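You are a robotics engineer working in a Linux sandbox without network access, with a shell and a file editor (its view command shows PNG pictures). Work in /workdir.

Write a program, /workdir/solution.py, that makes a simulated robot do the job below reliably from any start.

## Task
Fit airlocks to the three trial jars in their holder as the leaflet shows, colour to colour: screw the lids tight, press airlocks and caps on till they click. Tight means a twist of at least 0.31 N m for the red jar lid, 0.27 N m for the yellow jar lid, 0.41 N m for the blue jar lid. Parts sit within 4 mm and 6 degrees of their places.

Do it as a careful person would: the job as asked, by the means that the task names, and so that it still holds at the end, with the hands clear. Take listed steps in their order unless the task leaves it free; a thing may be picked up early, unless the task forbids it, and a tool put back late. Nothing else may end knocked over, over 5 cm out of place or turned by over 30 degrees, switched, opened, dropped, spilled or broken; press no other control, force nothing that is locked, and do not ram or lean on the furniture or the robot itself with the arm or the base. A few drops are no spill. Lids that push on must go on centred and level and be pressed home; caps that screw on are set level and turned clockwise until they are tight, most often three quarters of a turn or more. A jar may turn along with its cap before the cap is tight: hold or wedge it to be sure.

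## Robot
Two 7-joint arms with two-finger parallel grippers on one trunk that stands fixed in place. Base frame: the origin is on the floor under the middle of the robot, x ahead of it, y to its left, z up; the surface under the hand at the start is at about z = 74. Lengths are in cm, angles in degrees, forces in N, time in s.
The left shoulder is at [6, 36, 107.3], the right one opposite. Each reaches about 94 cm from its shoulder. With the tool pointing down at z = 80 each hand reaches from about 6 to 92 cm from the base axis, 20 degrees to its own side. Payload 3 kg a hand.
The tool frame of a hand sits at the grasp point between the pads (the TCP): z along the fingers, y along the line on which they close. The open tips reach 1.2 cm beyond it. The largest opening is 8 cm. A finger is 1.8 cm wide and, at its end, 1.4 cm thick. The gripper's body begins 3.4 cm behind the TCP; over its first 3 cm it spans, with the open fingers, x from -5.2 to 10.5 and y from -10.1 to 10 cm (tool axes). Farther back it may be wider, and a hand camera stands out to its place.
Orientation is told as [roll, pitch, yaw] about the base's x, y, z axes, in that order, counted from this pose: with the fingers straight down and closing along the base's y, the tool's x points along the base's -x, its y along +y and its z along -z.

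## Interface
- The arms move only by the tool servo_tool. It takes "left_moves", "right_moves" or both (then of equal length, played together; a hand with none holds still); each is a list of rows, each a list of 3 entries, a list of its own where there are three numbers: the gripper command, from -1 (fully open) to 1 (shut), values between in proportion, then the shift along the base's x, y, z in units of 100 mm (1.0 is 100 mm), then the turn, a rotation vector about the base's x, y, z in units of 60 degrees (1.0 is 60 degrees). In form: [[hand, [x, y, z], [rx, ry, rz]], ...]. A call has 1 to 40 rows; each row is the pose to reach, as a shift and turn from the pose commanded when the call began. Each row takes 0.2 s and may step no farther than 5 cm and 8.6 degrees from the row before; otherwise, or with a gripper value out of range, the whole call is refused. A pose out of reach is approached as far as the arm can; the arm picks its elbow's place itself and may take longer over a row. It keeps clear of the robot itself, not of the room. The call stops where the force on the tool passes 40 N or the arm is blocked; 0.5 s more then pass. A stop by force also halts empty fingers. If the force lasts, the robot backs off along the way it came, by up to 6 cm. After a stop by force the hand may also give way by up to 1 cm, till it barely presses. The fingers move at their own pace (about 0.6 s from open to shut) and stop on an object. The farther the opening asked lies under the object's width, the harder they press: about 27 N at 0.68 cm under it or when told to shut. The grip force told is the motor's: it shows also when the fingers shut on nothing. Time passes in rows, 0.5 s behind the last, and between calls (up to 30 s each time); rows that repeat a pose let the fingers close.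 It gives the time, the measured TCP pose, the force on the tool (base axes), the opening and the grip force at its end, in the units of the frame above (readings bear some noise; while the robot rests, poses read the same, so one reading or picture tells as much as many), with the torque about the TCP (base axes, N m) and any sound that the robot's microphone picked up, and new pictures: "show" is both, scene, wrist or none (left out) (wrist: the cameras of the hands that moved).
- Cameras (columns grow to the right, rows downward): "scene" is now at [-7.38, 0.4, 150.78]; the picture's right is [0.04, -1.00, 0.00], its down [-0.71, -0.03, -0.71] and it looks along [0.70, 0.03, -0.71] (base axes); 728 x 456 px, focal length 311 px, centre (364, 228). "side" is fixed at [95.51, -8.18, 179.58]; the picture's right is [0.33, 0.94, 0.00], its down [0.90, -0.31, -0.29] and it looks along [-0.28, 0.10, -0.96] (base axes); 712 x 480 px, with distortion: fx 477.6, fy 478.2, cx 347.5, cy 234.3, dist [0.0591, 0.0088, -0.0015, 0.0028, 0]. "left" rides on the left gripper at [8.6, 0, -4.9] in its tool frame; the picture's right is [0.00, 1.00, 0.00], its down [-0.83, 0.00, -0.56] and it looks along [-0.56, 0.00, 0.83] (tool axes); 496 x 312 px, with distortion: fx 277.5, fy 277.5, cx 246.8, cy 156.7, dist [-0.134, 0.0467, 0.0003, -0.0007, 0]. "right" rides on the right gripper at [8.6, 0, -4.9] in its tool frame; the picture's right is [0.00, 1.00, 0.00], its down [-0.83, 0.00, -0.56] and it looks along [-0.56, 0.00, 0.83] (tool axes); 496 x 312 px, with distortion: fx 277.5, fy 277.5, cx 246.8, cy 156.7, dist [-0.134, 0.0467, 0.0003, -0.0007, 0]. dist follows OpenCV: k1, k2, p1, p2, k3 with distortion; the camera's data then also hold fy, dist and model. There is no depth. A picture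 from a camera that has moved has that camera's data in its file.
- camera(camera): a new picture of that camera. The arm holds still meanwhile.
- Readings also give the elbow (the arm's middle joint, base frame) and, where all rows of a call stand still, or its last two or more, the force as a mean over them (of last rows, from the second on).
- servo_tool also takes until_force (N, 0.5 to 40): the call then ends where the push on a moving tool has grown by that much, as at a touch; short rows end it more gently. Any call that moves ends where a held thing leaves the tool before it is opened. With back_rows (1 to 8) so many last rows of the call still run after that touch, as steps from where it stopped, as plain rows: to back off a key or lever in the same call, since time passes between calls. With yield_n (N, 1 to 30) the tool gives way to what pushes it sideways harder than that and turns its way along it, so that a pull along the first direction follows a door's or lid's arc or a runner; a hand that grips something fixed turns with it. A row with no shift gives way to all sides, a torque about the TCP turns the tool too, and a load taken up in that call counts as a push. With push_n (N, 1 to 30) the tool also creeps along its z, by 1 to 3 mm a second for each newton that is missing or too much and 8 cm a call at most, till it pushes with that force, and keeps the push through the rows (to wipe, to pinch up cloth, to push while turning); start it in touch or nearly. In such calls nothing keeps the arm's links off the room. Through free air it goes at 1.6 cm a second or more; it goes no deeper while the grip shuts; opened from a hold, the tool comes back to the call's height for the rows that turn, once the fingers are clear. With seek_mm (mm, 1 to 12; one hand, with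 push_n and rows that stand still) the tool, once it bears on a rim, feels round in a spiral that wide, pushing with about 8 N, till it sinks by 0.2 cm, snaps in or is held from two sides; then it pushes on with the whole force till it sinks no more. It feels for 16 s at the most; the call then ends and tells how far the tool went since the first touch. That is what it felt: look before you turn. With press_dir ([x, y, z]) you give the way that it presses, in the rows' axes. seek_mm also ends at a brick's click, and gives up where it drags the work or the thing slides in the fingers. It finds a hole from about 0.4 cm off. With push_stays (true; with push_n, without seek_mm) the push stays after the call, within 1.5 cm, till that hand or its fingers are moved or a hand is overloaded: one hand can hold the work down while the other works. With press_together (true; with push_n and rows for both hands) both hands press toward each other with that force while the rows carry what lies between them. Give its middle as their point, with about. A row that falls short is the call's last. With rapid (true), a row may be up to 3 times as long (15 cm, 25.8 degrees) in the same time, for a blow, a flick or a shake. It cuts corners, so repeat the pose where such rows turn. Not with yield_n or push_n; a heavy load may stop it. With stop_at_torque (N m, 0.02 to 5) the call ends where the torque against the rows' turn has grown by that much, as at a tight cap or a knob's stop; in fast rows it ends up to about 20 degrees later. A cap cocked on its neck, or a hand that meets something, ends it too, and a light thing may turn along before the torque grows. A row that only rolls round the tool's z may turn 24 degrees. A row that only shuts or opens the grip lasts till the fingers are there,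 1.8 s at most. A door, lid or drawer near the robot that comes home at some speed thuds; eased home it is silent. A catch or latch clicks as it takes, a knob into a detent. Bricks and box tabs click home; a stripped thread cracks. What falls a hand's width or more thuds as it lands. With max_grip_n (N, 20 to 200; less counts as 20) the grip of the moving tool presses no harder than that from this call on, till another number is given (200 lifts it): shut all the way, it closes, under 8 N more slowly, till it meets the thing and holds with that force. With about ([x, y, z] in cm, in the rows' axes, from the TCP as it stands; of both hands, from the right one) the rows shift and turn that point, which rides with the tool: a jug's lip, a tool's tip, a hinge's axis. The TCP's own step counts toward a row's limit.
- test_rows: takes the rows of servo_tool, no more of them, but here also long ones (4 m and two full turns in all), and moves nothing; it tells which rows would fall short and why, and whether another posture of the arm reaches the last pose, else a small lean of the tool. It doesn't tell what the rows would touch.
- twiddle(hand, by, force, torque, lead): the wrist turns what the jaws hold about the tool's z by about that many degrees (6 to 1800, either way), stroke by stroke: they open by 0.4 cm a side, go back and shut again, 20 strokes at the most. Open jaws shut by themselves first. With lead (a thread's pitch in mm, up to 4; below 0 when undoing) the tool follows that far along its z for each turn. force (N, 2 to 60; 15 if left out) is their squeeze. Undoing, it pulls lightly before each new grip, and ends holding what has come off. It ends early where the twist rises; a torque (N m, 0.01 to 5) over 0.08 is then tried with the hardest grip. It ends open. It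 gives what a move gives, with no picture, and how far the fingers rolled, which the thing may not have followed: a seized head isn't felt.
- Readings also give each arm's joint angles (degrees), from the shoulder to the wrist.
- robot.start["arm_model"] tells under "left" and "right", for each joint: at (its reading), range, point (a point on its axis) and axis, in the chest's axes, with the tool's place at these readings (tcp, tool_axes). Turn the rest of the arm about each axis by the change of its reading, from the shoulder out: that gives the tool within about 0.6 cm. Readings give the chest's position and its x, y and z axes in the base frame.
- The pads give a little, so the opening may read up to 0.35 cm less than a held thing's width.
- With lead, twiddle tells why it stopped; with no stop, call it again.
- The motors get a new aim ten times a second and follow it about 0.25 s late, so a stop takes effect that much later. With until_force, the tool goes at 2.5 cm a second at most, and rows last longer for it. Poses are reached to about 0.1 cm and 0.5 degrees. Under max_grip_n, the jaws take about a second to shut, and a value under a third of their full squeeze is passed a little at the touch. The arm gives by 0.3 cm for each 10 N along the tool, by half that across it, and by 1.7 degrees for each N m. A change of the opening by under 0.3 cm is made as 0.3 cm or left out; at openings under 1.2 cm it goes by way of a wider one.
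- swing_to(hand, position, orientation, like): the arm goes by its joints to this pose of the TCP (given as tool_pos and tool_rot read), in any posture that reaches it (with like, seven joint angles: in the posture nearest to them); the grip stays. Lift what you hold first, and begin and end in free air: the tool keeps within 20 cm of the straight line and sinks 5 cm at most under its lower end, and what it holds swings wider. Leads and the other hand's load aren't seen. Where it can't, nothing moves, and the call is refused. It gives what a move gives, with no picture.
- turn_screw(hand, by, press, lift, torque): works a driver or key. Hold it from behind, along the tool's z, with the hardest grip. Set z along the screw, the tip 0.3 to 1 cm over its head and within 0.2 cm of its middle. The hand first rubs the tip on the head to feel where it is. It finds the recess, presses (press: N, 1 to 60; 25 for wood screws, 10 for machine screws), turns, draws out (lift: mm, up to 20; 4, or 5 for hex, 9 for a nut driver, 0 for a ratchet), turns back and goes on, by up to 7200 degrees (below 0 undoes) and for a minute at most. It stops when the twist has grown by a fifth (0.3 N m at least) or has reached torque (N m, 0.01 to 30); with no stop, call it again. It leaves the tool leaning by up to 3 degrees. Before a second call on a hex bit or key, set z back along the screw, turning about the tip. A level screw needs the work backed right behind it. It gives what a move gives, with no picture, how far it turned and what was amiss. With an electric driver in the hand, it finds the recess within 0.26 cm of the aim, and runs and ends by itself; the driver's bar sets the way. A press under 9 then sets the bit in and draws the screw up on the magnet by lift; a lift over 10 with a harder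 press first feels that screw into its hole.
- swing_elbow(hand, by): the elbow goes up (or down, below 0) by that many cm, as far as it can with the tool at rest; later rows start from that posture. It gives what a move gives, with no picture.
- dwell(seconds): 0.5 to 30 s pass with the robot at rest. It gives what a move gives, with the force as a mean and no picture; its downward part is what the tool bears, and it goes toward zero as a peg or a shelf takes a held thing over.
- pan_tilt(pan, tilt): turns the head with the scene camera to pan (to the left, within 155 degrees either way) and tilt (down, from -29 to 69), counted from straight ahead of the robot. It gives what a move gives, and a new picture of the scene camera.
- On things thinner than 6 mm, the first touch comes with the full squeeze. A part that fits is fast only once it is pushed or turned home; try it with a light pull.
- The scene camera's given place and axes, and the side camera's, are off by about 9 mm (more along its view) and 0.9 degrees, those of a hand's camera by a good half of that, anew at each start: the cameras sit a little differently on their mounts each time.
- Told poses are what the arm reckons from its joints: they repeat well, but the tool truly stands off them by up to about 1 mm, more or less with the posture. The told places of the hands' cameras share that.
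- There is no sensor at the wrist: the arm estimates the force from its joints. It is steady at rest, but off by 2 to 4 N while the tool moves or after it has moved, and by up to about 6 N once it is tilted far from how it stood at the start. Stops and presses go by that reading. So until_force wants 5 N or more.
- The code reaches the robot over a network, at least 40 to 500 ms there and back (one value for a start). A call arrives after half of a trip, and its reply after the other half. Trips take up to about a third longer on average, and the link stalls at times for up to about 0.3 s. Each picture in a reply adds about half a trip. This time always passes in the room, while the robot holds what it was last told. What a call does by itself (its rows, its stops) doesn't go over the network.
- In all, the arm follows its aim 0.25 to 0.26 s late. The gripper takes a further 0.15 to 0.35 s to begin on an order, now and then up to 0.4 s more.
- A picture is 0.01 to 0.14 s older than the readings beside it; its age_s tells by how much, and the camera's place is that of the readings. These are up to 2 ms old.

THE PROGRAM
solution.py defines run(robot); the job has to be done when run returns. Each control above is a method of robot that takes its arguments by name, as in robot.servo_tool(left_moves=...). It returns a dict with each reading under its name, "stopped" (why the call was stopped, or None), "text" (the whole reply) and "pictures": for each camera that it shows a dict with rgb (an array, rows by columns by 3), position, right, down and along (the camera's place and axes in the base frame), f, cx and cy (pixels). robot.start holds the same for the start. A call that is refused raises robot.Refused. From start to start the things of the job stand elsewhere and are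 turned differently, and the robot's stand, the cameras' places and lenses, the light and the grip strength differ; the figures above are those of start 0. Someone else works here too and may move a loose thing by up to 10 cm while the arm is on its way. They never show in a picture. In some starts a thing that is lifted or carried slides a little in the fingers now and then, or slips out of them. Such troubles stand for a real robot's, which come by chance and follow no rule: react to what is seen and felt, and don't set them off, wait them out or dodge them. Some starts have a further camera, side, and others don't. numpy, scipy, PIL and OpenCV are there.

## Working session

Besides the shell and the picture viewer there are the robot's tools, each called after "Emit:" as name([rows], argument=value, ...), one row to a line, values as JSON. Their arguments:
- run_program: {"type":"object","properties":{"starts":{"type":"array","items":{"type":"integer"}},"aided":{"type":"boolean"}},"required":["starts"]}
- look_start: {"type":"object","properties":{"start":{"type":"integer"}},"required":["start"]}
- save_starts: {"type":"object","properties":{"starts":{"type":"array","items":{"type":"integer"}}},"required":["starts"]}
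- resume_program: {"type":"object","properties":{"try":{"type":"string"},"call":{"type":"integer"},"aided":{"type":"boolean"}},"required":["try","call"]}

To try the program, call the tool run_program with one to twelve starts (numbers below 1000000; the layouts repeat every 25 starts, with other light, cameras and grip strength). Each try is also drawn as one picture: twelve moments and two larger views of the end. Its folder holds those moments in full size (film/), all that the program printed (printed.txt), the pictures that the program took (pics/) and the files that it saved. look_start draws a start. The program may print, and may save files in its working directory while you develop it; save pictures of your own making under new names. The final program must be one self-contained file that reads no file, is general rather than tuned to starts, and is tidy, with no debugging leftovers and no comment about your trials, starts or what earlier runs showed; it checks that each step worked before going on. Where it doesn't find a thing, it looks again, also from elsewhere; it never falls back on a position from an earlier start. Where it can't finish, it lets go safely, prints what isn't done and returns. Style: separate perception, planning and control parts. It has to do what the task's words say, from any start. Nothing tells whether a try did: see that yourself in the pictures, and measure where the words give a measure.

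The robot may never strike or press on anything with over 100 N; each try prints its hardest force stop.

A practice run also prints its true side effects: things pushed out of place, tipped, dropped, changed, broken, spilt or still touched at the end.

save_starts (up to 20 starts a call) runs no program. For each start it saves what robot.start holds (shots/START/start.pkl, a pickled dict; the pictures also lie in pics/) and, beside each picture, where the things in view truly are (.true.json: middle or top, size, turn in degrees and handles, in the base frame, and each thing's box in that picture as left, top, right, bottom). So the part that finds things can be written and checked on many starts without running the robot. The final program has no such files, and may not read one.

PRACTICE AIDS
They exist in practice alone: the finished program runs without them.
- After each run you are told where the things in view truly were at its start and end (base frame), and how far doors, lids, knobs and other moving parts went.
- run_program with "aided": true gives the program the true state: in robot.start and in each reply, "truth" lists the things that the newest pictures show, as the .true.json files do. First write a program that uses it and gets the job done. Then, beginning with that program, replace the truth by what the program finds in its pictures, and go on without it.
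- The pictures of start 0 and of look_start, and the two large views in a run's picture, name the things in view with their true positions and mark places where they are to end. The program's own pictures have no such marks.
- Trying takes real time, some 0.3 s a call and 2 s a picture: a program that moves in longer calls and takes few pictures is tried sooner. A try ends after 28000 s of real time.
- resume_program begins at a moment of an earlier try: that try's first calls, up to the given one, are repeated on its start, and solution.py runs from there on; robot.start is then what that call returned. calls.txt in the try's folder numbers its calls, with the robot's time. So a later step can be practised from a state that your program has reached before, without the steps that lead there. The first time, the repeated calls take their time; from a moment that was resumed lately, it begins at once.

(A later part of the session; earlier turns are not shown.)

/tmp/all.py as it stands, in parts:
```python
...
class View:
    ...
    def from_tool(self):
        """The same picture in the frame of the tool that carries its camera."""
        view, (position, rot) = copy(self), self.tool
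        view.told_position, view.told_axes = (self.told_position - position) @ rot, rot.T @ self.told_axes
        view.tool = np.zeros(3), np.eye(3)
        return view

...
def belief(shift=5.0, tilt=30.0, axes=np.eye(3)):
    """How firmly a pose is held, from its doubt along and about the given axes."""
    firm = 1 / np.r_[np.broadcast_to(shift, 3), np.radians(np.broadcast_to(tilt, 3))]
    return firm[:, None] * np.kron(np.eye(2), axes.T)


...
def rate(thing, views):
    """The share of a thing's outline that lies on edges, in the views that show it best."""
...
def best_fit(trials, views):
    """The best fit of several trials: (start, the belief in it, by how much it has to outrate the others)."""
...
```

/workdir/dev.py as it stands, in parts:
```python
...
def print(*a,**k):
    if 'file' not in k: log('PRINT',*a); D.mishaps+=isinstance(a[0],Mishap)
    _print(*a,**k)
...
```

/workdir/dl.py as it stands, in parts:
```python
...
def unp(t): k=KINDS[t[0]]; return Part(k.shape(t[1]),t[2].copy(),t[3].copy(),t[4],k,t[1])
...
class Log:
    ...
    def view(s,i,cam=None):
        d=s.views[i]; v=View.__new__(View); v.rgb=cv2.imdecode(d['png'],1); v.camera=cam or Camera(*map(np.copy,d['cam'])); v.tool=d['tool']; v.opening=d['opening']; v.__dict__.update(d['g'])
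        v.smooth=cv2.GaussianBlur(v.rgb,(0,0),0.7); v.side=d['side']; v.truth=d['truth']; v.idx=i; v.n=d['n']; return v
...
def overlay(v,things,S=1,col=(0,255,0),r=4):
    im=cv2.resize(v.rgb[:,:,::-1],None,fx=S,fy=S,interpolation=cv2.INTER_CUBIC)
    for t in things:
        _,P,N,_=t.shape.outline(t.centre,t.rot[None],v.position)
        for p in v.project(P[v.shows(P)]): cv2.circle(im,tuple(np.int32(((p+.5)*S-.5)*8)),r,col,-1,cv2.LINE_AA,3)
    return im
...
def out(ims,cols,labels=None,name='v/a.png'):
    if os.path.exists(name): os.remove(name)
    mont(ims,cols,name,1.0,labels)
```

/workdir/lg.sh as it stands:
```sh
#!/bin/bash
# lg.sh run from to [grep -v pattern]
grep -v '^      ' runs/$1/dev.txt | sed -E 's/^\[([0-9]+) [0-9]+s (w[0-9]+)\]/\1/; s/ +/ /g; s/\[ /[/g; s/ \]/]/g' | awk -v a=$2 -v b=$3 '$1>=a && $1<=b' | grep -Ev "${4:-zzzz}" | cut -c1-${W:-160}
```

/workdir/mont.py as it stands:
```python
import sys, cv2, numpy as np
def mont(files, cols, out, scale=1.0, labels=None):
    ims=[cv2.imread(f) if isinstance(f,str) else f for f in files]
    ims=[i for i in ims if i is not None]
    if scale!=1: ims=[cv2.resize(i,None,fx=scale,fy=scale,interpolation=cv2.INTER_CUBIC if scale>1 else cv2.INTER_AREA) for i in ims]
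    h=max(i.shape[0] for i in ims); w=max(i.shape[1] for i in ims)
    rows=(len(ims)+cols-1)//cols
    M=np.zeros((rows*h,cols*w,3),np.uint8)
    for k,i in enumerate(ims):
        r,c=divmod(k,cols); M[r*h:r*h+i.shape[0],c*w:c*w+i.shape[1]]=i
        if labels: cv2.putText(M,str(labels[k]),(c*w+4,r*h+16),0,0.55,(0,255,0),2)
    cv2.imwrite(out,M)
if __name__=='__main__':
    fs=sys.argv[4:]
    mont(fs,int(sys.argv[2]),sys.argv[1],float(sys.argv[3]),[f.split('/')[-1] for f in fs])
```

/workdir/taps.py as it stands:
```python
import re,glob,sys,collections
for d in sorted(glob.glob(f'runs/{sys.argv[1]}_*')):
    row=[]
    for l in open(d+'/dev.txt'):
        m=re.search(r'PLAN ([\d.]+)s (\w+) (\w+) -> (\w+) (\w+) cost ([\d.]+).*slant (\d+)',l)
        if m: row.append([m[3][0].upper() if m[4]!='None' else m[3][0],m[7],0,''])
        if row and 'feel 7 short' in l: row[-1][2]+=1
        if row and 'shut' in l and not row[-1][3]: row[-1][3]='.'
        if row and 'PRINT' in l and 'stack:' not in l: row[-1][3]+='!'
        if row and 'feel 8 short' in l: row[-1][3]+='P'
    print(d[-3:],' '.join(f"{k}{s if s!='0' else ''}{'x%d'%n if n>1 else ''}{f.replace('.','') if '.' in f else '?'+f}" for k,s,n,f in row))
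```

Emit:
run_program(starts=[109,113,116,118,121,122,123,124,150,140], aided=true)

```text
start 109: the program ran to its end; ended at 795 s after 445 calls; force stops 0; side effects: none; picture: runs/022_start109/film.png
truly, at the start (base frame, cm): red trial jar middle [73.6, -3.9, 80.4], turned 140.0 degrees; white float middle [66.0, -21.5, 76.6], turned 16.0 degrees; yellow trial jar middle [76.4, 33.5, 79.4], turned 101.0 degrees; white float middle [66.3, -28.4, 76.6], turned -90.0 degrees; blue trial jar middle [72.5, 16.0, 80.4], turned -90.0 degrees; white float middle [66.5, -37.4, 76.6], turned 80.0 degrees; red jar lid middle [63.5, 25.0, 75.9], turned -90.0 degrees; red airlock middle [73.0, -29.0, 79.3], turned -90.0 degrees; red airlock cap middle [71.8, 7.1, 75.6], turned -104.0 degrees; yellow jar lid middle [63.5, 16.0, 75.9], turned -90.0 degrees; yellow airlock middle [71.0, -45.2, 75.7], turned 81.0 degrees; yellow airlock cap middle [44.4, -15.4, 74.6], turned -133.0 degrees; blue jar lid middle [58.2, 33.1, 75.0], turned 153.0 degrees; blue airlock middle [76.8, -16.6, 76.6], turned 68.0 degrees; blue airlock cap middle [53.6, -42.6, 74.6], turned -179.0 degrees; jar holder middle [59.0, -4.0, 76.8], turned -90.0 degrees
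truly, at the end (base frame, cm): red trial jar middle [59.8, 5.5, 81.4], turned -172.0 degrees; white float middle [59.8, -13.6, 90.8], turned 2.0 degrees; yellow trial jar middle [59.9, -4.1, 81.4], turned -38.0 degrees; white float middle [59.9, -4.1, 90.8], turned 106.0 degrees; blue trial jar middle [59.8, -13.6, 81.4], turned 122.0 degrees; white float middle [59.7, 5.5, 90.8], turned -98.0 degrees; red jar lid middle [59.8, 5.5, 86.6], turned 176.0 degrees; red airlock middle [59.8, 5.5, 89.6], turned -37.0 degrees; red airlock cap middle [59.8, 5.5, 93.2], turned 113.0 degrees; yellow jar lid middle [59.9, -4.1, 86.6], turned -172.0 degrees; yellow airlock middle [59.9, -4.1, 89.6], turned 178.0 degrees; yellow airlock cap middle [59.9, -4.1, 93.2], turned 100.0 degrees; blue jar lid middle [59.8, -13.6, 86.6], turned -129.0 degrees; blue airlock middle [59.8, -13.6, 89.6], turned 165.0 degrees; blue airlock cap middle [59.8, -13.6, 93.2], turned 17.0 degrees; straining cloth middle [62.0, -55.1, 76.0], its own corners [[58.6, -49.5, 74.1], [57.1, -59.5, 74.1], [64.2, -63.0, 74.1], [67.8, -45.5, 74.1]], 29% lying open
red stack: done
yellow stack: done
blue stack: done

start 113: the program ran to its end; ended at 868 s after 461 calls; force stops 0; side effects: none; picture: runs/022_start113/film.png
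truly, at the start (base frame, cm): red trial jar middle [77.9, -3.5, 80.4], turned 162.0 degrees; white float middle [77.5, -12.2, 76.6], turned 134.0 degrees; yellow trial jar middle [85.4, 24.5, 79.4], turned -140.0 degrees; white float middle [73.2, -31.1, 76.6], turned 24.0 degrees; blue trial jar middle [79.5, 9.6, 80.4], turned 7.0 degrees; white float middle [84.2, -41.0, 75.0], turned 93.0 degrees; red jar lid middle [68.5, 20.0, 75.9], turned -90.0 degrees; red airlock middle [78.0, -34.0, 79.3], turned -90.0 degrees; red airlock cap middle [73.2, -17.6, 75.6], turned -55.0 degrees; yellow jar lid middle [68.5, 11.0, 75.9], turned -90.0 degrees; yellow airlock middle [76.1, -51.9, 75.7], turned 81.0 degrees; yellow airlock cap middle [64.5, -36.0, 75.6], turned -25.0 degrees; blue jar lid middle [59.7, 23.9, 75.9], turned -1.0 degrees; blue airlock middle [84.2, -26.5, 75.6], turned -1.0 degrees; blue airlock cap middle [68.0, -47.9, 74.6], turned 96.0 degrees; jar holder middle [64.0, -9.0, 76.8], turned -90.0 degrees
truly, at the end (base frame, cm): red trial jar middle [65.0, 0.4, 81.4], turned -166.0 degrees; white float middle [64.9, -9.2, 90.8], turned 44.0 degrees; yellow trial jar middle [65.0, -9.1, 81.4], turned 53.0 degrees; white float middle [65.0, 0.3, 90.8], turned 0.0 degrees; blue trial jar middle [64.8, -18.6, 81.4], turned 77.0 degrees; white float middle [64.9, -18.6, 90.8], turned -128.0 degrees; red jar lid middle [65.0, 0.4, 86.6], turned 169.0 degrees; red airlock middle [65.0, 0.4, 89.6], turned -83.0 degrees; red airlock cap middle [65.0, 0.4, 93.2], turned -71.0 degrees; yellow jar lid middle [65.0, -9.1, 86.6], turned 169.0 degrees; yellow airlock middle [65.0, -9.1, 89.6], turned -114.0 degrees; yellow airlock cap middle [65.0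, -9.1, 93.2], turned 69.0 degrees; blue jar lid middle [64.8, -18.6, 86.6], turned 28.0 degrees; blue airlock middle [64.8, -18.6, 89.6], turned -147.0 degrees; blue airlock cap middle [64.8, -18.6, 93.2], turned 64.0 degrees; straining cloth middle [67.0, -60.1, 76.0], its own corners [[63.6, -54.5, 74.1], [62.1, -64.5, 74.1], [69.2, -68.0, 74.1], [72.8, -50.5, 74.1]], 29% lying open
red stack: done
yellow stack: done
blue stack: done

start 116: the program ran to its end; ended at 1059 s after 590 calls; force stops 0; side effects: none; picture: runs/022_start116/film.png
truly, at the start (base frame, cm): red trial jar middle [72.5, 7.0, 80.4], turned -90.0 degrees; white float middle [71.2, -19.6, 76.6], turned 114.0 degrees; yellow trial jar middle [80.1, 39.4, 76.8], turned 176.0 degrees; white float middle [68.0, -26.8, 76.6], turned -160.0 degrees; blue trial jar middle [72.5, 16.0, 80.4], turned -90.0 degrees; white float middle [65.5, -35.7, 76.6], turned -62.0 degrees; red jar lid middle [64.2, 26.3, 75.9], turned 39.0 degrees; red airlock middle [73.0, -29.0, 79.3], turned -90.0 degrees; red airlock cap middle [76.2, 0.1, 75.6], turned -87.0 degrees; yellow jar lid middle [63.5, 16.0, 75.9], turned -90.0 degrees; yellow airlock middle [73.0, -35.0, 79.3], turned -90.0 degrees; yellow airlock cap middle [55.8, -43.1, 74.6], turned 166.0 degrees; blue jar lid middle [54.7, 24.3, 75.9], turned -75.0 degrees; blue airlock middle [72.0, -9.4, 76.6], turned -156.0 degrees; blue airlock cap middle [59.0, -32.3, 75.6], turned 140.0 degrees; jar holder middle [59.0, -4.0, 76.8], turned -90.0 degrees
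truly, at the end (base frame, cm): red trial jar middle [59.8, 5.4, 81.4], turned 93.0 degrees; white float middle [59.7, -13.4, 90.8], turned 39.0 degrees; yellow trial jar middle [60.0, -4.1, 81.4], turned 162.0 degrees; white float middle [60.0, -4.2, 90.8], turned 4.0 degrees; blue trial jar middle [59.7, -13.3, 81.4], turned -137.0 degrees; white float middle [59.7, 5.3, 90.8], turned -116.0 degrees; red jar lid middle [59.8, 5.4, 86.6], turned -40.0 degrees; red airlock middle [59.8, 5.4, 89.6], turned -53.0 degrees; red airlock cap middle [59.8, 5.4, 93.2], turned -139.0 degrees; yellow jar lid middle [60.0, -4.1, 86.6], turned -165.0 degrees; yellow airlock middle [60.0, -4.1, 89.6], turned -23.0 degrees; yellow airlock cap middle [55.8, -43.1, 74.6], turned 166.0 degrees; blue jar lid middle [59.7, -13.3, 86.6], turned -122.0 degrees; blue airlock middle [59.7, -13.3, 89.6], turned -61.0 degrees; blue airlock cap middle [59.7, -13.3, 93.3], turned -9.0 degrees; straining cloth middle [62.0, -55.1, 76.0], its own corners [[58.6, -49.5, 74.1], [57.1, -59.5, 74.1], [64.2, -63.0, 74.1], [67.8, -45.5, 74.1]], 29% lying open
the blue jar isn't where it was
no cap for the yellow stack is found and in reach
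no cap for the yellow stack is found and in reach
no cap for the yellow stack is found and in reach
no cap for the yellow stack is found and in reach
no cap for the yellow stack is found and in reach
red stack: done
yellow stack: not done: cap
blue stack: done

start 118: the program ran to its end; ended at 971 s after 505 calls; force stops 0; side effects: none; picture: runs/022_start118/film.png
truly, at the start (base frame, cm): red trial jar middle [72.5, 17.0, 80.4], turned -90.0 degrees; white float middle [68.7, 1.4, 76.6], turned -112.0 degrees; yellow trial jar middle [79.3, 42.3, 79.4], turned 32.0 degrees; white float middle [64.5, -19.0, 76.6], turned -90.0 degrees; blue trial jar middle [75.7, 7.7, 80.4], turned 59.0 degrees; white float middle [64.5, -25.0, 76.6], turned -90.0 degrees; red jar lid middle [63.5, 35.0, 75.9], turned -90.0 degrees; red airlock middle [79.1, -17.5, 75.7], turned 5.0 degrees; red airlock cap middle [70.3, -5.5, 75.6], turned -119.0 degrees; yellow jar lid middle [69.0, 25.9, 75.9], turned -59.0 degrees; yellow airlock middle [69.2, -26.3, 76.6], turned -148.0 degrees; yellow airlock cap middle [46.1, 1.4, 74.6], turned 5.0 degrees; blue jar lid middle [59.6, 42.7, 75.4], turned -91.0 degrees; blue airlock middle [69.8, -12.8, 76.7], turned 1.0 degrees; blue airlock cap middle [58.9, -28.6, 75.4], turned 106.0 degrees; jar holder middle [59.0, 6.0, 76.8], turned -90.0 degrees
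truly, at the end (base frame, cm): red trial jar middle [60.0, 15.6, 81.4], turned -25.0 degrees; white float middle [59.9, 6.1, 90.8], turned -69.0 degrees; yellow trial jar middle [59.9, 6.1, 81.4], turned 0.0 degrees; white float middle [60.1, -3.4, 90.8], turned 120.0 degrees; blue trial jar middle [60.0, -3.5, 81.4], turned -112.0 degrees; white float middle [60.1, 15.6, 90.8], turned -111.0 degrees; red jar lid middle [60.0, 15.6, 86.6], turned 157.0 degrees; red airlock middle [60.0, 15.6, 89.6], turned 141.0 degrees; red airlock cap middle [60.0, 15.6, 93.2], turned 121.0 degrees; yellow jar lid middle [59.9, 6.1, 86.6], turned -52.0 degrees; yellow airlock middle [59.9, 6.1, 89.6], turned -44.0 degrees; yellow airlock cap middle [59.9, 6.1, 93.2], turned 27.0 degrees; blue jar lid middle [60.0, -3.5, 86.6], turned 0.0 degrees; blue airlock middle [60.0, -3.5, 89.6], turned -73.0 degrees; blue airlock cap middle [60.0, -3.5, 93.2], turned -7.0 degrees; straining cloth middle [62.0, -45.1, 76.0], its own corners [[58.6, -39.5, 74.1], [57.1, -49.5, 74.1], [64.2, -53.0, 74.1], [67.8, -35.5, 74.1]], 29% lying open
the blue airlock slipped out of the left hand
the white float isn't where it was
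red stack: done
yellow stack: done
blue stack: done

start 121: the program ran to its end; ended at 813 s after 462 calls; force stops 0; side effects: none; picture: runs/022_start121/film.png
truly, at the start (base frame, cm): red trial jar middle [82.5, 12.0, 80.4], turned -90.0 degrees; white float middle [82.4, -14.2, 76.6], turned -149.0 degrees; yellow trial jar middle [90.3, 31.1, 79.4], turned -83.0 degrees; white float middle [74.5, -24.0, 76.6], turned -90.0 degrees; blue trial jar middle [81.6, 19.1, 80.4], turned -177.0 degrees; white float middle [76.8, -27.8, 76.6], turned -29.0 degrees; red jar lid middle [73.1, 34.4, 75.9], turned 149.0 degrees; red airlock middle [83.0, -24.0, 79.3], turned -90.0 degrees; red airlock cap middle [82.5, -7.0, 75.6], turned -90.0 degrees; yellow jar lid middle [73.5, 21.0, 75.9], turned -90.0 degrees; yellow airlock middle [83.0, -30.0, 79.3], turned -90.0 degrees; yellow airlock cap middle [55.0, -11.0, 74.6], turned -2.0 degrees; blue jar lid middle [62.0, 28.8, 75.9], turned -47.0 degrees; blue airlock middle [85.7, 1.0, 76.6], turned -52.0 degrees; blue airlock cap middle [63.9, -36.6, 74.6], turned -172.0 degrees; jar holder middle [69.0, 1.0, 76.8], turned -90.0 degrees
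truly, at the end (base frame, cm): red trial jar middle [69.8, 10.5, 81.4], turned -29.0 degrees; white float middle [70.1, 1.1, 90.8], turned -104.0 degrees; yellow trial jar middle [70.0, 1.2, 81.4], turned 84.0 degrees; white float middle [69.9, -8.5, 90.8], turned 1.0 degrees; blue trial jar middle [69.9, -8.5, 81.4], turned 148.0 degrees; white float middle [69.8, 10.6, 90.8], turned 46.0 degrees; red jar lid middle [69.8, 10.5, 86.6], turned -44.0 degrees; red airlock middle [69.8, 10.5, 89.6], turned 38.0 degrees; red airlock cap middle [69.8, 10.5, 93.2], turned 101.0 degrees; yellow jar lid middle [70.0, 1.2, 86.6], turned -173.0 degrees; yellow airlock middle [70.0, 1.2, 89.6], turned -60.0 degrees; yellow airlock cap middle [70.0, 1.2, 93.2], turned -25.0 degrees; blue jar lid middle [69.9, -8.5, 86.6], turned 133.0 degrees; blue airlock middle [69.9, -8.5, 89.6], turned -128.0 degrees; blue airlock cap middle [69.9, -8.5, 93.2], turned -21.0 degrees
the red cap isn't where it was
red stack: done
yellow stack: done
blue stack: done

start 122: the program ran to its end; ended at 860 s after 428 calls; force stops 0; side effects: none; picture: runs/022_start122/film.png
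truly, at the start (base frame, cm): red trial jar middle [80.2, 8.3, 80.4], turned -168.0 degrees; white float middle [78.7, -0.1, 76.6], turned 164.0 degrees; yellow trial jar middle [80.0, 37.9, 79.4], turned -125.0 degrees; white float middle [72.4, -24.6, 76.6], turned -98.0 degrees; blue trial jar middle [80.5, 19.3, 80.4], turned -3.0 degrees; white float middle [73.3, -32.7, 76.6], turned 138.0 degrees; red jar lid middle [69.5, 29.3, 75.9], turned -101.0 degrees; red airlock middle [83.2, -22.1, 77.3], turned -98.0 degrees; red airlock cap middle [69.3, -18.6, 75.6], turned 4.0 degrees; yellow jar lid middle [68.5, 21.0, 75.9], turned -90.0 degrees; yellow airlock middle [78.0, -30.0, 79.3], turned -90.0 degrees; yellow airlock cap middle [62.3, -18.7, 75.6], turned 65.0 degrees; blue jar lid middle [61.5, 34.8, 75.9], turned -106.0 degrees; blue airlock middle [73.3, -13.5, 76.6], turned 23.0 degrees; blue airlock cap middle [64.5, -33.9, 75.3], turned -113.0 degrees; jar holder middle [64.0, 1.0, 76.8], turned -90.0 degrees
truly, at the end (base frame, cm): red trial jar middle [65.0, 10.7, 81.4], turned 26.0 degrees; white float middle [64.9, 1.1, 90.8], turned 75.0 degrees; yellow trial jar middle [64.9, 1.0, 81.4], turned -180.0 degrees; white float middle [65.0, 10.7, 90.8], turned 89.0 degrees; blue trial jar middle [64.8, -8.6, 81.4], turned -43.0 degrees; white float middle [64.9, -8.5, 90.8], turned -35.0 degrees; red jar lid middle [65.0, 10.7, 86.6], turned 174.0 degrees; red airlock middle [65.0, 10.7, 89.6], turned -129.0 degrees; red airlock cap middle [65.0, 10.7, 93.3], turned -169.0 degrees; yellow jar lid middle [64.9, 1.0, 86.6], turned 172.0 degrees; yellow airlock middle [64.9, 1.0, 89.6], turned -31.0 degrees; yellow airlock cap middle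 [64.9, 1.0, 93.2], turned 140.0 degrees; blue jar lid middle [64.8, -8.6, 86.6], turned 75.0 degrees; blue airlock middle [64.8, -8.6, 89.6], turned -55.0 degrees; blue airlock cap middle [64.8, -8.6, 93.2], turned 151.0 degrees; straining cloth middle [67.0, -50.1, 76.0], its own corners [[63.6, -44.5, 74.1], [62.1, -54.5, 74.1], [69.2, -58.0, 74.1], [72.8, -40.5, 74.1]], 29% lying open
red stack: done
yellow stack: done
blue stack: done

start 123: the program ran to its end; ended at 893 s after 437 calls; force stops 0; side effects: none; picture: runs/022_start123/film.png
truly, at the start (base frame, cm): red trial jar middle [78.4, -3.5, 80.4], turned -102.0 degrees; white float middle [72.7, -16.4, 76.6], turned -29.0 degrees; yellow trial jar middle [78.2, 28.2, 80.4], turned 90.0 degrees; white float middle [70.6, -27.7, 76.6], turned -43.0 degrees; blue trial jar middle [77.9, 4.8, 80.4], turned 75.0 degrees; white float middle [71.1, -34.6, 76.6], turned 123.0 degrees; red jar lid middle [66.7, 25.3, 75.9], turned -88.0 degrees; red airlock middle [78.0, -29.0, 79.3], turned -90.0 degrees; red airlock cap middle [77.5, -12.0, 75.6], turned -90.0 degrees; yellow jar lid middle [68.5, 16.0, 75.9], turned -90.0 degrees; yellow airlock middle [78.0, -35.0, 79.3], turned -90.0 degrees; yellow airlock cap middle [55.0, -17.2, 75.2], turned -90.0 degrees; blue jar lid middle [56.1, 24.2, 75.9], turned 107.0 degrees; blue airlock middle [77.5, -17.4, 76.6], turned -72.0 degrees; blue airlock cap middle [60.2, -38.4, 75.5], turned 127.0 degrees; jar holder middle [64.0, -4.0, 76.8], turned -90.0 degrees
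truly, at the end (base frame, cm): red trial jar middle [64.9, 5.4, 81.4], turned -76.0 degrees; white float middle [64.8, -4.1, 90.8], turned 159.0 degrees; yellow trial jar middle [65.0, -4.2, 81.4], turned -50.0 degrees; white float middle [64.7, -13.5, 90.8], turned -67.0 degrees; blue trial jar middle [64.8, -13.4, 81.4], turned -91.0 degrees; white float middle [64.8, 5.3, 90.8], turned -162.0 degrees; red jar lid middle [64.9, 5.4, 86.6], turned -180.0 degrees; red airlock middle [64.9, 5.4, 89.6], turned 38.0 degrees; red airlock cap middle [64.9, 5.4, 93.2], turned -91.0 degrees; yellow jar lid middle [65.0, -4.2, 86.6], turned -173.0 degrees; yellow airlock middle [65.0, -4.2, 89.6], turned -82.0 degrees; yellow airlock cap middle [65.0, -4.2, 93.2], turned -134.0 degrees; blue jar lid middle [64.8, -13.4, 86.6], turned -71.0 degrees; blue airlock middle [64.8, -13.4, 89.6], turned -46.0 degrees; blue airlock cap middle [64.8, -13.4, 93.2], turned 36.0 degrees; straining cloth middle [67.0, -55.1, 76.0], its own corners [[63.6, -49.5, 74.1], [62.1, -59.5, 74.1], [69.2, -63.0, 74.1], [72.8, -45.5, 74.1]], 29% lying open
red stack: done
yellow stack: done
blue stack: done

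start 124: the program ran to its end; ended at 895 s after 505 calls; force stops 0; side effects: none; picture: runs/022_start124/film.png
truly, at the start (base frame, cm): red trial jar middle [72.5, 2.0, 80.4], turned -90.0 degrees; white float middle [76.0, -10.0, 76.6], turned -113.0 degrees; yellow trial jar middle [76.6, 33.8, 76.7], turned 0.0 degrees; white float middle [79.0, -31.2, 75.0], turned -86.0 degrees; blue trial jar middle [72.5, 11.0, 80.4], turned -90.0 degrees; white float middle [64.8, -35.4, 76.6], turned 4.0 degrees; red jar lid middle [63.5, 20.0, 75.9], turned -90.0 degrees; red airlock middle [80.7, -39.8, 75.6], turned -1.0 degrees; red airlock cap middle [70.8, -13.6, 75.6], turned 76.0 degrees; yellow jar lid middle [69.6, -5.8, 75.9], turned -68.0 degrees; yellow airlock middle [69.9, -41.2, 76.6], turned -88.0 degrees; yellow airlock cap middle [44.8, -20.5, 74.6], turned 34.0 degrees; blue jar lid middle [47.6, 21.3, 75.0], turned -104.0 degrees; blue airlock middle [73.1, -24.0, 76.6], turned 11.0 degrees; blue airlock cap middle [58.9, -32.2, 75.6], turned -71.0 degrees; jar holder middle [59.0, -9.0, 76.8], turned -90.0 degrees
truly, at the end (base frame, cm): red trial jar middle [59.9, 0.4, 81.4], turned -154.0 degrees; white float middle [76.0, -10.0, 76.6], turned -113.0 degrees; yellow trial jar middle [59.9, -9.1, 81.4], turned 125.0 degrees; white float middle [79.0, -31.2, 75.0], turned -86.0 degrees; blue trial jar middle [59.8, -18.4, 81.4], turned -25.0 degrees; white float middle [64.8, -35.4, 76.6], turned 4.0 degrees; red jar lid middle [59.9, 0.4, 86.6], turned -87.0 degrees; red airlock middle [98.4, -40.6, 75.7], turned 7.0 degrees; red airlock cap middle [45.1, 9.8, 74.6], turned -157.0 degrees; yellow jar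 lid middle [59.9, -9.1, 86.6], turned 91.0 degrees; yellow airlock middle [59.9, -9.1, 89.6], turned -37.0 degrees; yellow airlock cap middle [44.8, -20.5, 74.6], turned 34.0 degrees; blue jar lid middle [59.8, -18.4, 86.6], turned 74.0 degrees; blue airlock middle [59.8, -18.4, 89.6], turned -60.0 degrees; blue airlock cap middle [58.9, -32.2, 75.6], turned -71.0 degrees; airlock leaflet middle [90.5, -8.5, 87.3], turned -91.0 degrees
the red cap slipped out of the right hand
the red airlock slipped out of the right hand
no airlock for the red stack is found and in reach
no airlock for the red stack is found and in reach
no airlock for the red stack is found and in reach
no airlock for the red stack is found and in reach
no airlock for the red stack is found and in reach
DEV CAP [3, 4, 4]

start 150: the program ran to its end; ended at 1627 s after 902 calls; force stops 0; side effects: none; picture: runs/022_start150/film.png
truly, at the start (base frame, cm): red trial jar middle [73.8, 16.3, 80.4], turned 172.0 degrees; white float middle [84.0, -11.3, 75.1], turned -92.0 degrees; yellow trial jar middle [90.6, 33.3, 76.7], turned -91.0 degrees; white float middle [76.7, -30.6, 75.1], turned 2.0 degrees; blue trial jar middle [77.5, 26.0, 80.4], turned -90.0 degrees; white float middle [72.1, -22.7, 76.6], turned 26.0 degrees; red jar lid middle [68.5, 37.9, 75.9], turned -17.0 degrees; red airlock middle [78.0, -19.0, 79.3], turned -90.0 degrees; red airlock cap middle [75.7, -9.3, 75.6], turned 15.0 degrees; yellow jar lid middle [68.5, 26.0, 75.9], turned -90.0 degrees; yellow airlock middle [94.2, -26.4, 75.7], turned -5.0 degrees; yellow airlock cap middle [62.8, -12.4, 75.6], turned 103.0 degrees; blue jar lid middle [55.6, 34.6, 75.9], turned 12.0 degrees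; blue airlock middle [83.0, 5.1, 76.3], turned 15.0 degrees; blue airlock cap middle [50.5, -2.9, 74.6], turned 40.0 degrees; jar holder middle [64.0, 6.0, 76.8], turned -90.0 degrees
truly, at the end (base frame, cm): red trial jar middle [64.7, 15.5, 81.4], turned -118.0 degrees; white float middle [64.8, -3.6, 90.8], turned -8.0 degrees; yellow trial jar middle [48.7, -12.8, 76.8], turned -91.0 degrees; white float middle [64.7, 15.3, 90.8], turned 155.0 degrees; blue trial jar middle [65.0, -3.7, 81.4], turned 129.0 degrees; white float middle [72.1, -22.7, 76.6], turned 26.0 degrees; red jar lid middle [64.7, 15.5, 86.6], turned -84.0 degrees; red airlock middle [64.7, 15.5, 89.6], turned -82.0 degrees; red airlock cap middle [64.7, 15.5, 93.2], turned -1.0 degrees; yellow jar lid middle [68.5, 26.0, 75.9], turned -90.0 degrees; yellow airlock middle [94.2, -26.4, 75.7], turned -5.0 degrees; yellow airlock cap middle [62.8, -12.4, 75.6], turned 103.0 degrees; blue jar lid middle [65.0, -3.7, 86.6], turned -156.0 degrees; blue airlock middle [65.0, -3.7, 89.6], turned 180.0 degrees; blue airlock cap middle [65.0, -3.7, 93.2], turned -102.0 degrees
the yellow jar doesn't go into its seat
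the yellow jar doesn't go into its seat
the yellow jar doesn't go into its seat
the yellow jar isn't where it was
the yellow jar doesn't go into its seat
the blue airlock isn't where it was
red stack: done
yellow stack: not done: jar, lid, lid's tightening, airlock, float, cap
blue stack: done

start 140: the program ran to its end; ended at 892 s after 495 calls; force stops 0; side effects: none; picture: runs/022_start140/film.png
truly, at the start (base frame, cm): red trial jar middle [74.8, 12.9, 80.4], turned 37.0 degrees; white float middle [84.1, -12.0, 75.0], turned 91.0 degrees; yellow trial jar middle [79.6, 44.0, 76.8], turned 174.0 degrees; white float middle [73.1, -21.1, 76.6], turned -141.0 degrees; blue trial jar middle [77.5, 21.0, 80.4], turned -90.0 degrees; white float middle [71.8, -31.9, 76.6], turned 122.0 degrees; red jar lid middle [66.9, 33.8, 75.9], turned 161.0 degrees; red airlock middle [81.5, -22.7, 76.6], turned 132.0 degrees; red airlock cap middle [76.3, -10.7, 75.6], turned -131.0 degrees; yellow jar lid middle [68.5, 21.0, 75.9], turned -90.0 degrees; yellow airlock middle [78.0, -30.0, 79.3], turned -90.0 degrees; yellow airlock cap middle [64.7, -19.4, 75.6], turned 159.0 degrees; blue jar lid middle [57.3, 33.9, 75.8], turned -100.0 degrees; blue airlock middle [79.1, 4.0, 76.6], turned -175.0 degrees; blue airlock cap middle [49.9, -4.1, 74.6], turned 125.0 degrees; jar holder middle [64.0, 1.0, 76.8], turned -90.0 degrees
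truly, at the end (base frame, cm): red trial jar middle [64.9, 10.6, 81.4], turned -26.0 degrees; white float middle [65.0, -8.5, 90.8], turned 72.0 degrees; yellow trial jar middle [64.9, 0.9, 81.4], turned -121.0 degrees; white float middle [65.0, 10.7, 90.8], turned 18.0 degrees; blue trial jar middle [65.0, -8.5, 81.4], turned -129.0 degrees; white float middle [65.0, 0.9, 90.8], turned -44.0 degrees; red jar lid middle [64.9, 10.6, 86.6], turned -46.0 degrees; red airlock middle [64.9, 10.6, 89.6], turned 113.0 degrees; red airlock cap middle [64.9, 10.6, 93.2], turned 57.0 degrees; yellow jar lid middle [64.9, 0.9, 86.6], turned -167.0 degrees; yellow airlock middle [64.9, 0.9, 89.6], turned -24.0 degrees; yellow airlock cap middle [64.9, 0.9, 93.2], turned -114.0 degrees; blue jar lid middle [65.0, -8.5, 86.6], turned 134.0 degrees; blue airlock middle [65.0, -8.5, 89.6], turned 65.0 degrees; blue airlock cap middle [65.0, -8.5, 93.2], turned -3.0 degrees; straining cloth middle [67.0, -50.1, 76.0], its own corners [[63.6, -44.5, 74.1], [62.1, -54.5, 74.1], [69.2, -58.0, 74.1], [72.8, -40.5, 74.1]], 29% lying open
red stack: done
yellow stack: done
blue stack: done
```

```bash
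cd /workdir; python3 taps.py 022; grep -h "MOVE off\|DEVERR\|stopped servo\|stopped swing" runs/022_*/dev.txt | cut -c1-150; export W=200; ./lg.sh 022_start150 100 330 " way |fitted|review|hollow" | head -90
```

```text
109 c J J J L L L A70 A30 a110 A50 F20 F F C C C
113 c J J J15 L L L A80 A30 a90 A50? A50 F90 F10 F10 C C C
116 c40 J45 J J?! J L L L A90x5 A20 A30 F10 F F C C!!!!!
118 c J J J L L L A50x2 a100 A50! A50 a110 A50? A50 F F?! F20 F C C C
121 c10?! a90 c10 J J J15 L L L A60 A30 A30 F F10 F C C C
122 J J J L L L A80 A70 A30 F10 F F C C C
123 c J J J L L L A80 A30 A30 F F20 F C C C
124 c! J45 J J L L L A40 A50! a90 A50? A50!!!!!!
140 c f100 J45x2 J J L L L A80 A30 a90 A50 F90 F F C C C
150 c f100 J J j110 J75x13! J75x13! J75x13! J75?! J75x13! a90? a90 L L A50?! A60 A30 F90 F80 C c20 C
[161 287s w520]   MOVE off [-0.06  0.07 -0.39] let_go [ 2.  -3.1  0.4]
[185 334s w597]   MOVE off [-0.05  0.11 -0.47] let_go [ 1.5 -3.5  0.6]
[210 367s w667]   MOVE off [-0.05  0.12 -0.47] tighten [ 1.2 -3.4 -0.2]
[141 283s w486]   MOVE off [-0.04  0.1  -0.43] let_go [ 1.9 -1.2  1.9]
[165 332s w576]   MOVE off [-0.1   0.04 -0.57] let_go [ 3.3  0.5 -1.2]
[189 380s w655]   MOVE off [-0.05  0.1  -0.4 ] let_go [ 1.4 -2.   1.6]
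[240 463s w819]   MOVE off [-0.13 -0.17 -0.46] tighten [ 1.8 -1.6 -0.3]
[150 298s w599]   MOVE off [-0.08 -0.12 -0.39] let_go [ 0.2 -0.1  0.9]
[174 346s w684]   MOVE off [-0.17  0.1  -0.48] let_go [-0.3 -1.7 -0.1]
[199 392s w781]   MOVE off [-0.14  0.2  -0.52] let_go [-0.2 -1.4 -0.4]
[184 330s w613]   MOVE off [-0.02  0.16 -0.39] let_go [ 0.1  0.4 -0.9]
[305 549s w1045] stopped servo_tool stopped in row 5 (left hand): the held thing left the tool; the commanded pose is now the measured one
[168 328s w550]   MOVE off [-0.13 -0.05 -0.5 ] let_go [ 1.6 -1.5  1.5]
[192 372s w624]   MOVE off [-0.06  0.02 -0.44] let_go [ 1.2 -0.3  0.9]
[137 291s w501]   MOVE off [-0.06  0.09 -0.4 ] let_go [-0.2 -0.9  0.3]
[163 347s w594]   MOVE off [-0.2  -0.07 -0.52] let_go [-0.3  1.9 -0.7]
[188 402s w685]   MOVE off [-0.11  0.01 -0.44] let_go [ 0.1 -0.8 -0.8]
[234 484s w871]   MOVE off [ 0.03  0.06 -0.4 ] tighten [-0.9  0.9 -0.6]
[55 108s w187] stopped swing_to stopped (right hand): the held thing left the tool; the commanded pose is now the measured one
[148 272s w515]   MOVE off [-0.08  0.16 -0.55] let_go [-0.4 -0.7 -0.4]
[173 318s w598]   MOVE off [-0.02  0.06 -0.45] let_go [ 1.6  2.1 -0.5]
[197 361s w669]   MOVE off [-0.02 -0.03 -0.44] let_go [1.2 0.3 0.2]
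[289 508s w965] stopped servo_tool stopped in row 5 (right hand): the held thing left the tool; the commanded pose is now the measured one
[159 290s w540]   MOVE off [-0.15  0.09 -0.48] let_go [-0.8 -1.7 -2. ]
[183 334s w612]   MOVE off [-0.05  0.09 -0.48] let_go [-0.2 -0.6 -1.2]
[207 380s w699]   MOVE off [-0.12  0.07 -0.52] let_go [-1.4 -0.6 -1.6]
[654 1202s w2077]   MOVE off [-0.1   0.16 -0.57] let_go [-1.4 -0.5  0.8]
[678 1248s w2164]   MOVE off [-0.01  0.05 -0.44] let_go [-1.2 -0.3 -0.5]
103 rest v27 blue jar r0.72 at [77.57 26.23 80.4] t0.0 ERR[0.07 0.23 0.] t0 moved [0.02 0.11 0.] 0
105 feel 10 short 0.05 [77.54 26.19 83.21] F [0.3 -0.9 -0.3] None
106 shut 5.55/5.60 F44.8
111 held v28 blue jar r0.83 at [64.64 -3.24 86.52] t0.8 ERR[0.14 0.06 0.02] t0 moved [0.03 -0.01 -0.02] 0.8 w5.55
111 base v28 blue/0 r0.88 [64. 6.16] moved [-0.02 -0.04] ERR[0. 0.16]
114 feel 7 short 0.36 [64.76 -3.44 84.22] F [-2.5 1.3 1.] blue jar r0.83 at [64.78 -3.47 81.43] t0.2 ERR[0.08 0.13 0.03] t0
117 base v29 blue/1 r0.64 [64.83 -3.54] moved [0.12 -0.2] ERR[0.13 0.06]
117 PLAN 12.7s yellow jar -> None left cost 2.11 open 7.2 w5.6 off [0.3 0. -4.2] slant 110 lean 21
122 rest v30 yellow jar r0.92 at [90.6 33.59 76.79] t90.0 ERR[0. 0.29 0.09] t90 moved [0.01 0.08 -0.] 0
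124 feel 10 short 0.06 [86.36 33.63 77.04] F [-1.4 2.1 0.5] None
125 shut 5.51/5.60 F45.1
127 held v31 yellow jar r0.84 at [90.63 33.61 79.72] t90.7 ERR[0.03 0.21 0.02] t90 moved [0.04 -0. 0.06] 0.8 w5.51
131 feel 6 short 0.61 [53.38 -12.9 77.16] F [-1.6 0.1 0.4] yellow jar r0.84 at [49.09 -12.93 76.91] t89.9 ERR[0.09 0.07 0.11] t90
133 PLAN 0.3s yellow jar -> yellow left cost 1.42 open 7.2 w5.6 off [0. 0. 2.8] slant 75 lean 15
138 rest v32 yellow jar r0.73 at [49.15 -12.93 76.8] t90.0 ERR[0.15 0.17 0.] t90 moved [0.07 -0.01 0.] 0
140 feel 10 short 0.03 [46.36 -12.9 76.8] F [-1.2 0. -0.3] None
141 shut 5.53/5.60 F44.7
146 held v33 yellow jar r0.87 at [64.27 6.19 86.16] t10.1 ERR[-0.33 0.09 -0.24] t1 moved [-0.45 -0.03 -0.35] 10.2 w5.53
148 held v34 yellow jar r0.74 at [64.67 6.21 86.53] t0.1 ERR[-0.33 0.11 -0.27] t10 moved [0. -0.01 0.01] 0.1 w5.53
150 feel 7 short 2.24 [64.59 6.14 86.52] F [-3.8 2.2 0.7] yellow jar r0.74 at [64.7 6.2 83.34] t0.2 ERR[-0.3 0.1 -0.26] t10
153 feel 7 short 2.31 [64.88 6.08 86.59] F [-0.7 -0.1 0.3] yellow jar r0.74 at [65. 6.13 83.41] t0.2 ERR[-0.3 0.13 -0.29] t10
156 feel 7 short 2.17 [64.32 6.04 86.45] F [-2.6 1.6 0.2] yellow jar r0.74 at [64.45 6.1 83.27] t0.4 ERR[-0.25 0.1 -0.23] t11
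159 feel 7 short 2.25 [64.74 6.27 86.53] F [-3.2 0.9 1.] yellow jar r0.74 at [64.86 6.32 83.35] t0.3 ERR[-0.34 0.12 -0.25] t11
162 feel 7 short 2.22 [64.44 5.88 86.5] F [-2. -0.1 1.] yellow jar r0.74 at [64.56 5.93 83.32] t0.3 ERR[-0.34 0.13 -0.28] t11
165 feel 7 short 2.21 [64.45 6.17 86.49] F [-2. 1.2 0.3] yellow jar r0.74 at [64.57 6.24 83.31] t0.2 ERR[-0.33 0.14 -0.29] t11
168 feel 7 short 2.25 [64.73 5.92 86.53] F [-3.2 -0.3 -1.6] yellow jar r0.74 at [64.84 5.97 83.35] t0.3 ERR[-0.26 0.07 -0.25] t11
172 held v35 yellow jar r0.87 at [64.68 6.17 86.49] t0.3 ERR[-0.32 0.07 -0.31] t11 moved [-0.04 -0.01 -0.02] 0.3 w5.53
174 feel 7 short 2.31 [65.08 6.16 86.63] F [-2.4 1.6 0.3] yellow jar r0.87 at [65.15 6.22 83.41] t0.1 ERR[-0.35 0.12 -0.29] t11
177 feel 7 short 2.09 [64.19 6.01 86.41] F [-2.3 -0.2 -1.3] yellow jar r0.87 at [64.26 6.08 83.19] t0.1 ERR[-0.34 0.08 -0.31] t11
180 feel 7 short 2.26 [64.83 6.33 86.58] F [-1.1 -1.4 0.5] yellow jar r0.87 at [64.92 6.37 83.36] t0.6 ERR[-0.38 0.07 -0.34] t11
183 feel 7 short 2.23 [64.44 5.72 86.55] F [-1.7 1.3 -1.4] yellow jar r0.87 at [64.52 5.81 83.33] t0.4 ERR[-0.38 0.11 -0.27] t12
186 feel 7 short 2.21 [64.4 6.29 86.52] F [-2. -0.6 -0.5] yellow jar r0.87 at [64.49 6.33 83.3] t0.6 ERR[-0.31 0.13 -0.3] t12
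189 feel 7 short 2.23 [64.9 5.74 86.55] F [-1.7 2.8 0.3] yellow jar r0.87 at [65. 5.8 83.33] t0.4 ERR[-0.4 0.1 -0.37] t12
191 PRINT the yellow jar doesn't go into its seat
193 held v36 yellow jar r0.75 at [64.68 6.17 89.52] t0.1 ERR[-0.32 0.17 -0.28] t11 moved [-0.01 0. 0.01] 0.1 w5.53
197 feel 6 short 1.69 [45.76 -12.85 78.07] F [-0.9 -1.5 -1.6] yellow jar r0.75 at [48.99 -12.9 78.] t90.2 ERR[0.49 0.1 0.3] t83
243 find_parts 19s v37..54 13/13 
245 rest v55 white float r0.78 at [63.11 -21.76 76.05] t90.0 ERR[0.01 -0.06 0.05] t90 moved [0.02 -0.02 -0.] 1
249 rest v56 white float r0.90 at [76.65 -30.61 75.05] t90.0 ERR[-0.05 -0.01 -0.05] t90 moved [0.03 -0. -0.] 1
249 PLAN 4.4s yellow jar -> yellow left cost 1.42 open 7.2 w5.6 off [0. 0. 2.8] slant 75 lean 15
255 rest v57 yellow jar r0.70 at [48.46 -13.07 76.8] t90.0 ERR[0.16 0.13 0.] t90 moved [0.17 0.16 0.] 0
257 feel 10 short 0.07 [45.67 -13.11 76.78] F [-0.1 0.2 0.2] None
258 shut 5.55/5.60 F45.0
263 held v58 yellow jar r0.85 at [64.43 6.02 86.12] t8.8 ERR[-0.27 0.12 -0.18] t0 moved [-0.43 -0.03 -0.27] 8.8 w5.55
265 held v59 yellow jar r0.71 at [64.63 5.99 86.49] t0.5 ERR[-0.27 0.09 -0.31] t8 moved [0.03 -0. 0.01] 0.5 w5.55
267 feel 7 short 2.26 [64.62 5.93 86.53] F [-1.5 0.4 -1.3] yellow jar r0.71 at [64.72 6.01 83.36] t0.1 ERR[-0.18 0.11 -0.24] t9
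270 feel 7 short 2.31 [64.81 5.95 86.58] F [-1.4 1.7 1.1] yellow jar r0.71 at [64.91 6.03 83.41] t0.2 ERR[-0.19 0.13 -0.29] t9
273 feel 7 short 2.23 [64.41 5.85 86.49] F [-2.4 -0.3 -0.5] yellow jar r0.71 at [64.51 5.93 83.32] t0.2 ERR[-0.19 0.13 -0.28] t9
276 feel 7 short 2.31 [64.76 6.15 86.58] F [-2.7 -0.1 1.7] yellow jar r0.71 at [64.85 6.22 83.41] t0.2 ERR[-0.25 0.12 -0.29] t9
279 feel 7 short 2.35 [64.51 5.75 86.62] F [-2.8 0.6 -1.3] yellow jar r0.71 at [64.6 5.82 83.45] t0.1 ERR[-0.2 0.12 -0.25] t9
282 feel 7 short 2.26 [64.5 6.15 86.53] F [-2.3 0.9 1.] yellow jar r0.71 at [64.59 6.22 83.36] t0.1 ERR[-0.21 0.12 -0.24] t9
285 feel 7 short 2.28 [64.76 5.8 86.55] F [-3.2 1. 0.8] yellow jar r0.71 at [64.87 5.88 83.38] t0.3 ERR[-0.23 0.18 -0.32] t9
289 held v60 yellow jar r0.72 at [64.72 6.04 86.49] t0.4 ERR[-0.18 0.14 -0.31] t9 moved [-0.01 0.01 -0.01] 0.2 w5.55
291 feel 7 short 2.35 [65.1 5.92 86.63] F [-1.7 0.9 1.7] yellow jar r0.72 at [65.2 5.98 83.45] t0.3 ERR[-0.2 0.08 -0.25] t9
294 feel 7 short 2.01 [64.13 5.93 86.29] F [-2.1 1.4 -1.4] yellow jar r0.72 at [64.22 5.97 83.11] t0.3 ERR[-0.18 0.17 -0.29] t9
297 feel 7 short 2.32 [64.85 6.32 86.6] F [-1.8 -0.4 -0.1] yellow jar r0.72 at [64.93 6.37 83.42] t0.1 ERR[-0.27 0.17 -0.28] t9
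300 feel 7 short 2.45 [64.51 5.63 86.73] F [-1.2 1.7 -1.3] yellow jar r0.72 at [64.59 5.69 83.55] t0.3 ERR[-0.21 0.09 -0.25] t9
303 feel 7 short 2.23 [64.42 6.28 86.51] F [-2.3 -1.9 -1.3] yellow jar r0.72 at [64.52 6.32 83.33] t0.4 ERR[-0.28 0.12 -0.27] t9
306 feel 7 short 2.48 [64.93 5.61 86.76] F [-2.8 1.6 -0.8] yellow jar r0.72 at [65.01 5.67 83.58] t0.2 ERR[-0.19 0.17 -0.22] t9
308 PRINT the yellow jar doesn't go into its seat
310 held v61 yellow jar r0.74 at [64.72 5.96 89.55] t0.4 ERR[-0.28 0.16 -0.25] t9 moved [-0. -0.01 -0.01] 0.5 w5.55
314 feel 6 short 0.44 [45.94 -12.86 76.81] F [-0.9 -2.7 1.7] yellow jar r0.74 at [49.12 -12.94 76.74] t90.3 ERR[0.52 0.06 -0.06] t90
```

```bash
cd /workdir && export OMP_NUM_THREADS=1 && cat t20.py; cat > t25.py <<'E'
from dl import *
L=Log('022_start150'); ims=[];lab=[]
for tag,a,b,i in L.recs:
    if tag=='held' and i in (33,58):
        v=L.view(i).from_tool(); p,q=unp(a),unp(b)
        near=best_fit([(p, belief((0.05, 0.03, 0.05), 0.7), 0)],[v])
        print(i,rate(p,[v]),near.rating,q.rating,p.centre,p.axis,q.centre,q.axis,v.camera.offset)
        ims+=[overlay(v,[p],2,r=8),overlay(v,[q],2,r=8)]; lab+=[f'{i} prior',f'{i} fit']
out(ims,2,lab)
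E
python3 t25.py
```

```text
from dl import *
# replay rest/held fits with the present code
import time
rows={'rest':[],'held':[]}
for d in sorted(glob.glob(f'runs/{sys.argv[1]}_*')):
    L=Log(d[5:]); prev=None
    for tag,a,b,i in L.recs:
        first=prev=='rest'; prev=tag
        if tag=='fitted' or (tag=='held' and not first): continue
        v=L.view(i); p=unp(a); old=unp(b); t0=time.time()
        if tag=='rest':
            B=bench_of([S for S in L.states if S['n']<=v.n][-1] if any(S['n']<=v.n for S in L.states) else L.states[0]); B.loose=[q for q in B.loose if not(q.kind is p.kind and np.linalg.norm(q.centre-p.centre)<2)]
            w=unconfused(B,p,v); sh=w.shows(p.hull()).mean(); new=see_resting(p,w) if sh>=.35 else p
        else: new=see_held(p,v).in_world(*v.tool); old=old.in_world(*v.tool); sh=1
        t=tru(v,new)
        if not t: continue
        e=[(np.linalg.norm(q.centre-t['centre']),abs(min(angle_between(q.axis,UP),180-angle_between(q.axis,UP))-min(t['tilt'],180-t['tilt']))) for q in(old,new)]
        rows[tag].append((*e[0],*e[1],time.time()-t0))
        if e[1][0]>.3 or e[1][1]>3 or (tag=='rest' and (not new.seen or sh<.5)): print(d[-3:],tag,i,p,f'sh{sh:.2f} old r{old.rating:.2f} {e[0][0]:.2f} {e[0][1]:.0f} new r{new.rating:.2f} {e[1][0]:.2f} {e[1][1]:.0f}')
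for k,r in rows.items(): print(k,len(r),np.percentile(r,[50,75,90],axis=0))
33 0.3382160400755905 0.5134695899690458 0.8726544076541819 [-2.71 -0.    0.71] [ 0.97 -0.   -0.26] [-3.16 -0.03  0.37] [ 1.   -0.01 -0.08] [ 0.05  0.1   1.12  0.01 -0.   -0.  ]
58 0.344900821510059 0.4804593358575383 0.853160645237576 [-2.73  0.    0.7 ] [ 0.96 -0.   -0.27] [-3.17 -0.03  0.42] [ 0.99 -0.01 -0.11] [ 0.05  0.1   1.12  0.01 -0.   -0.  ]
```

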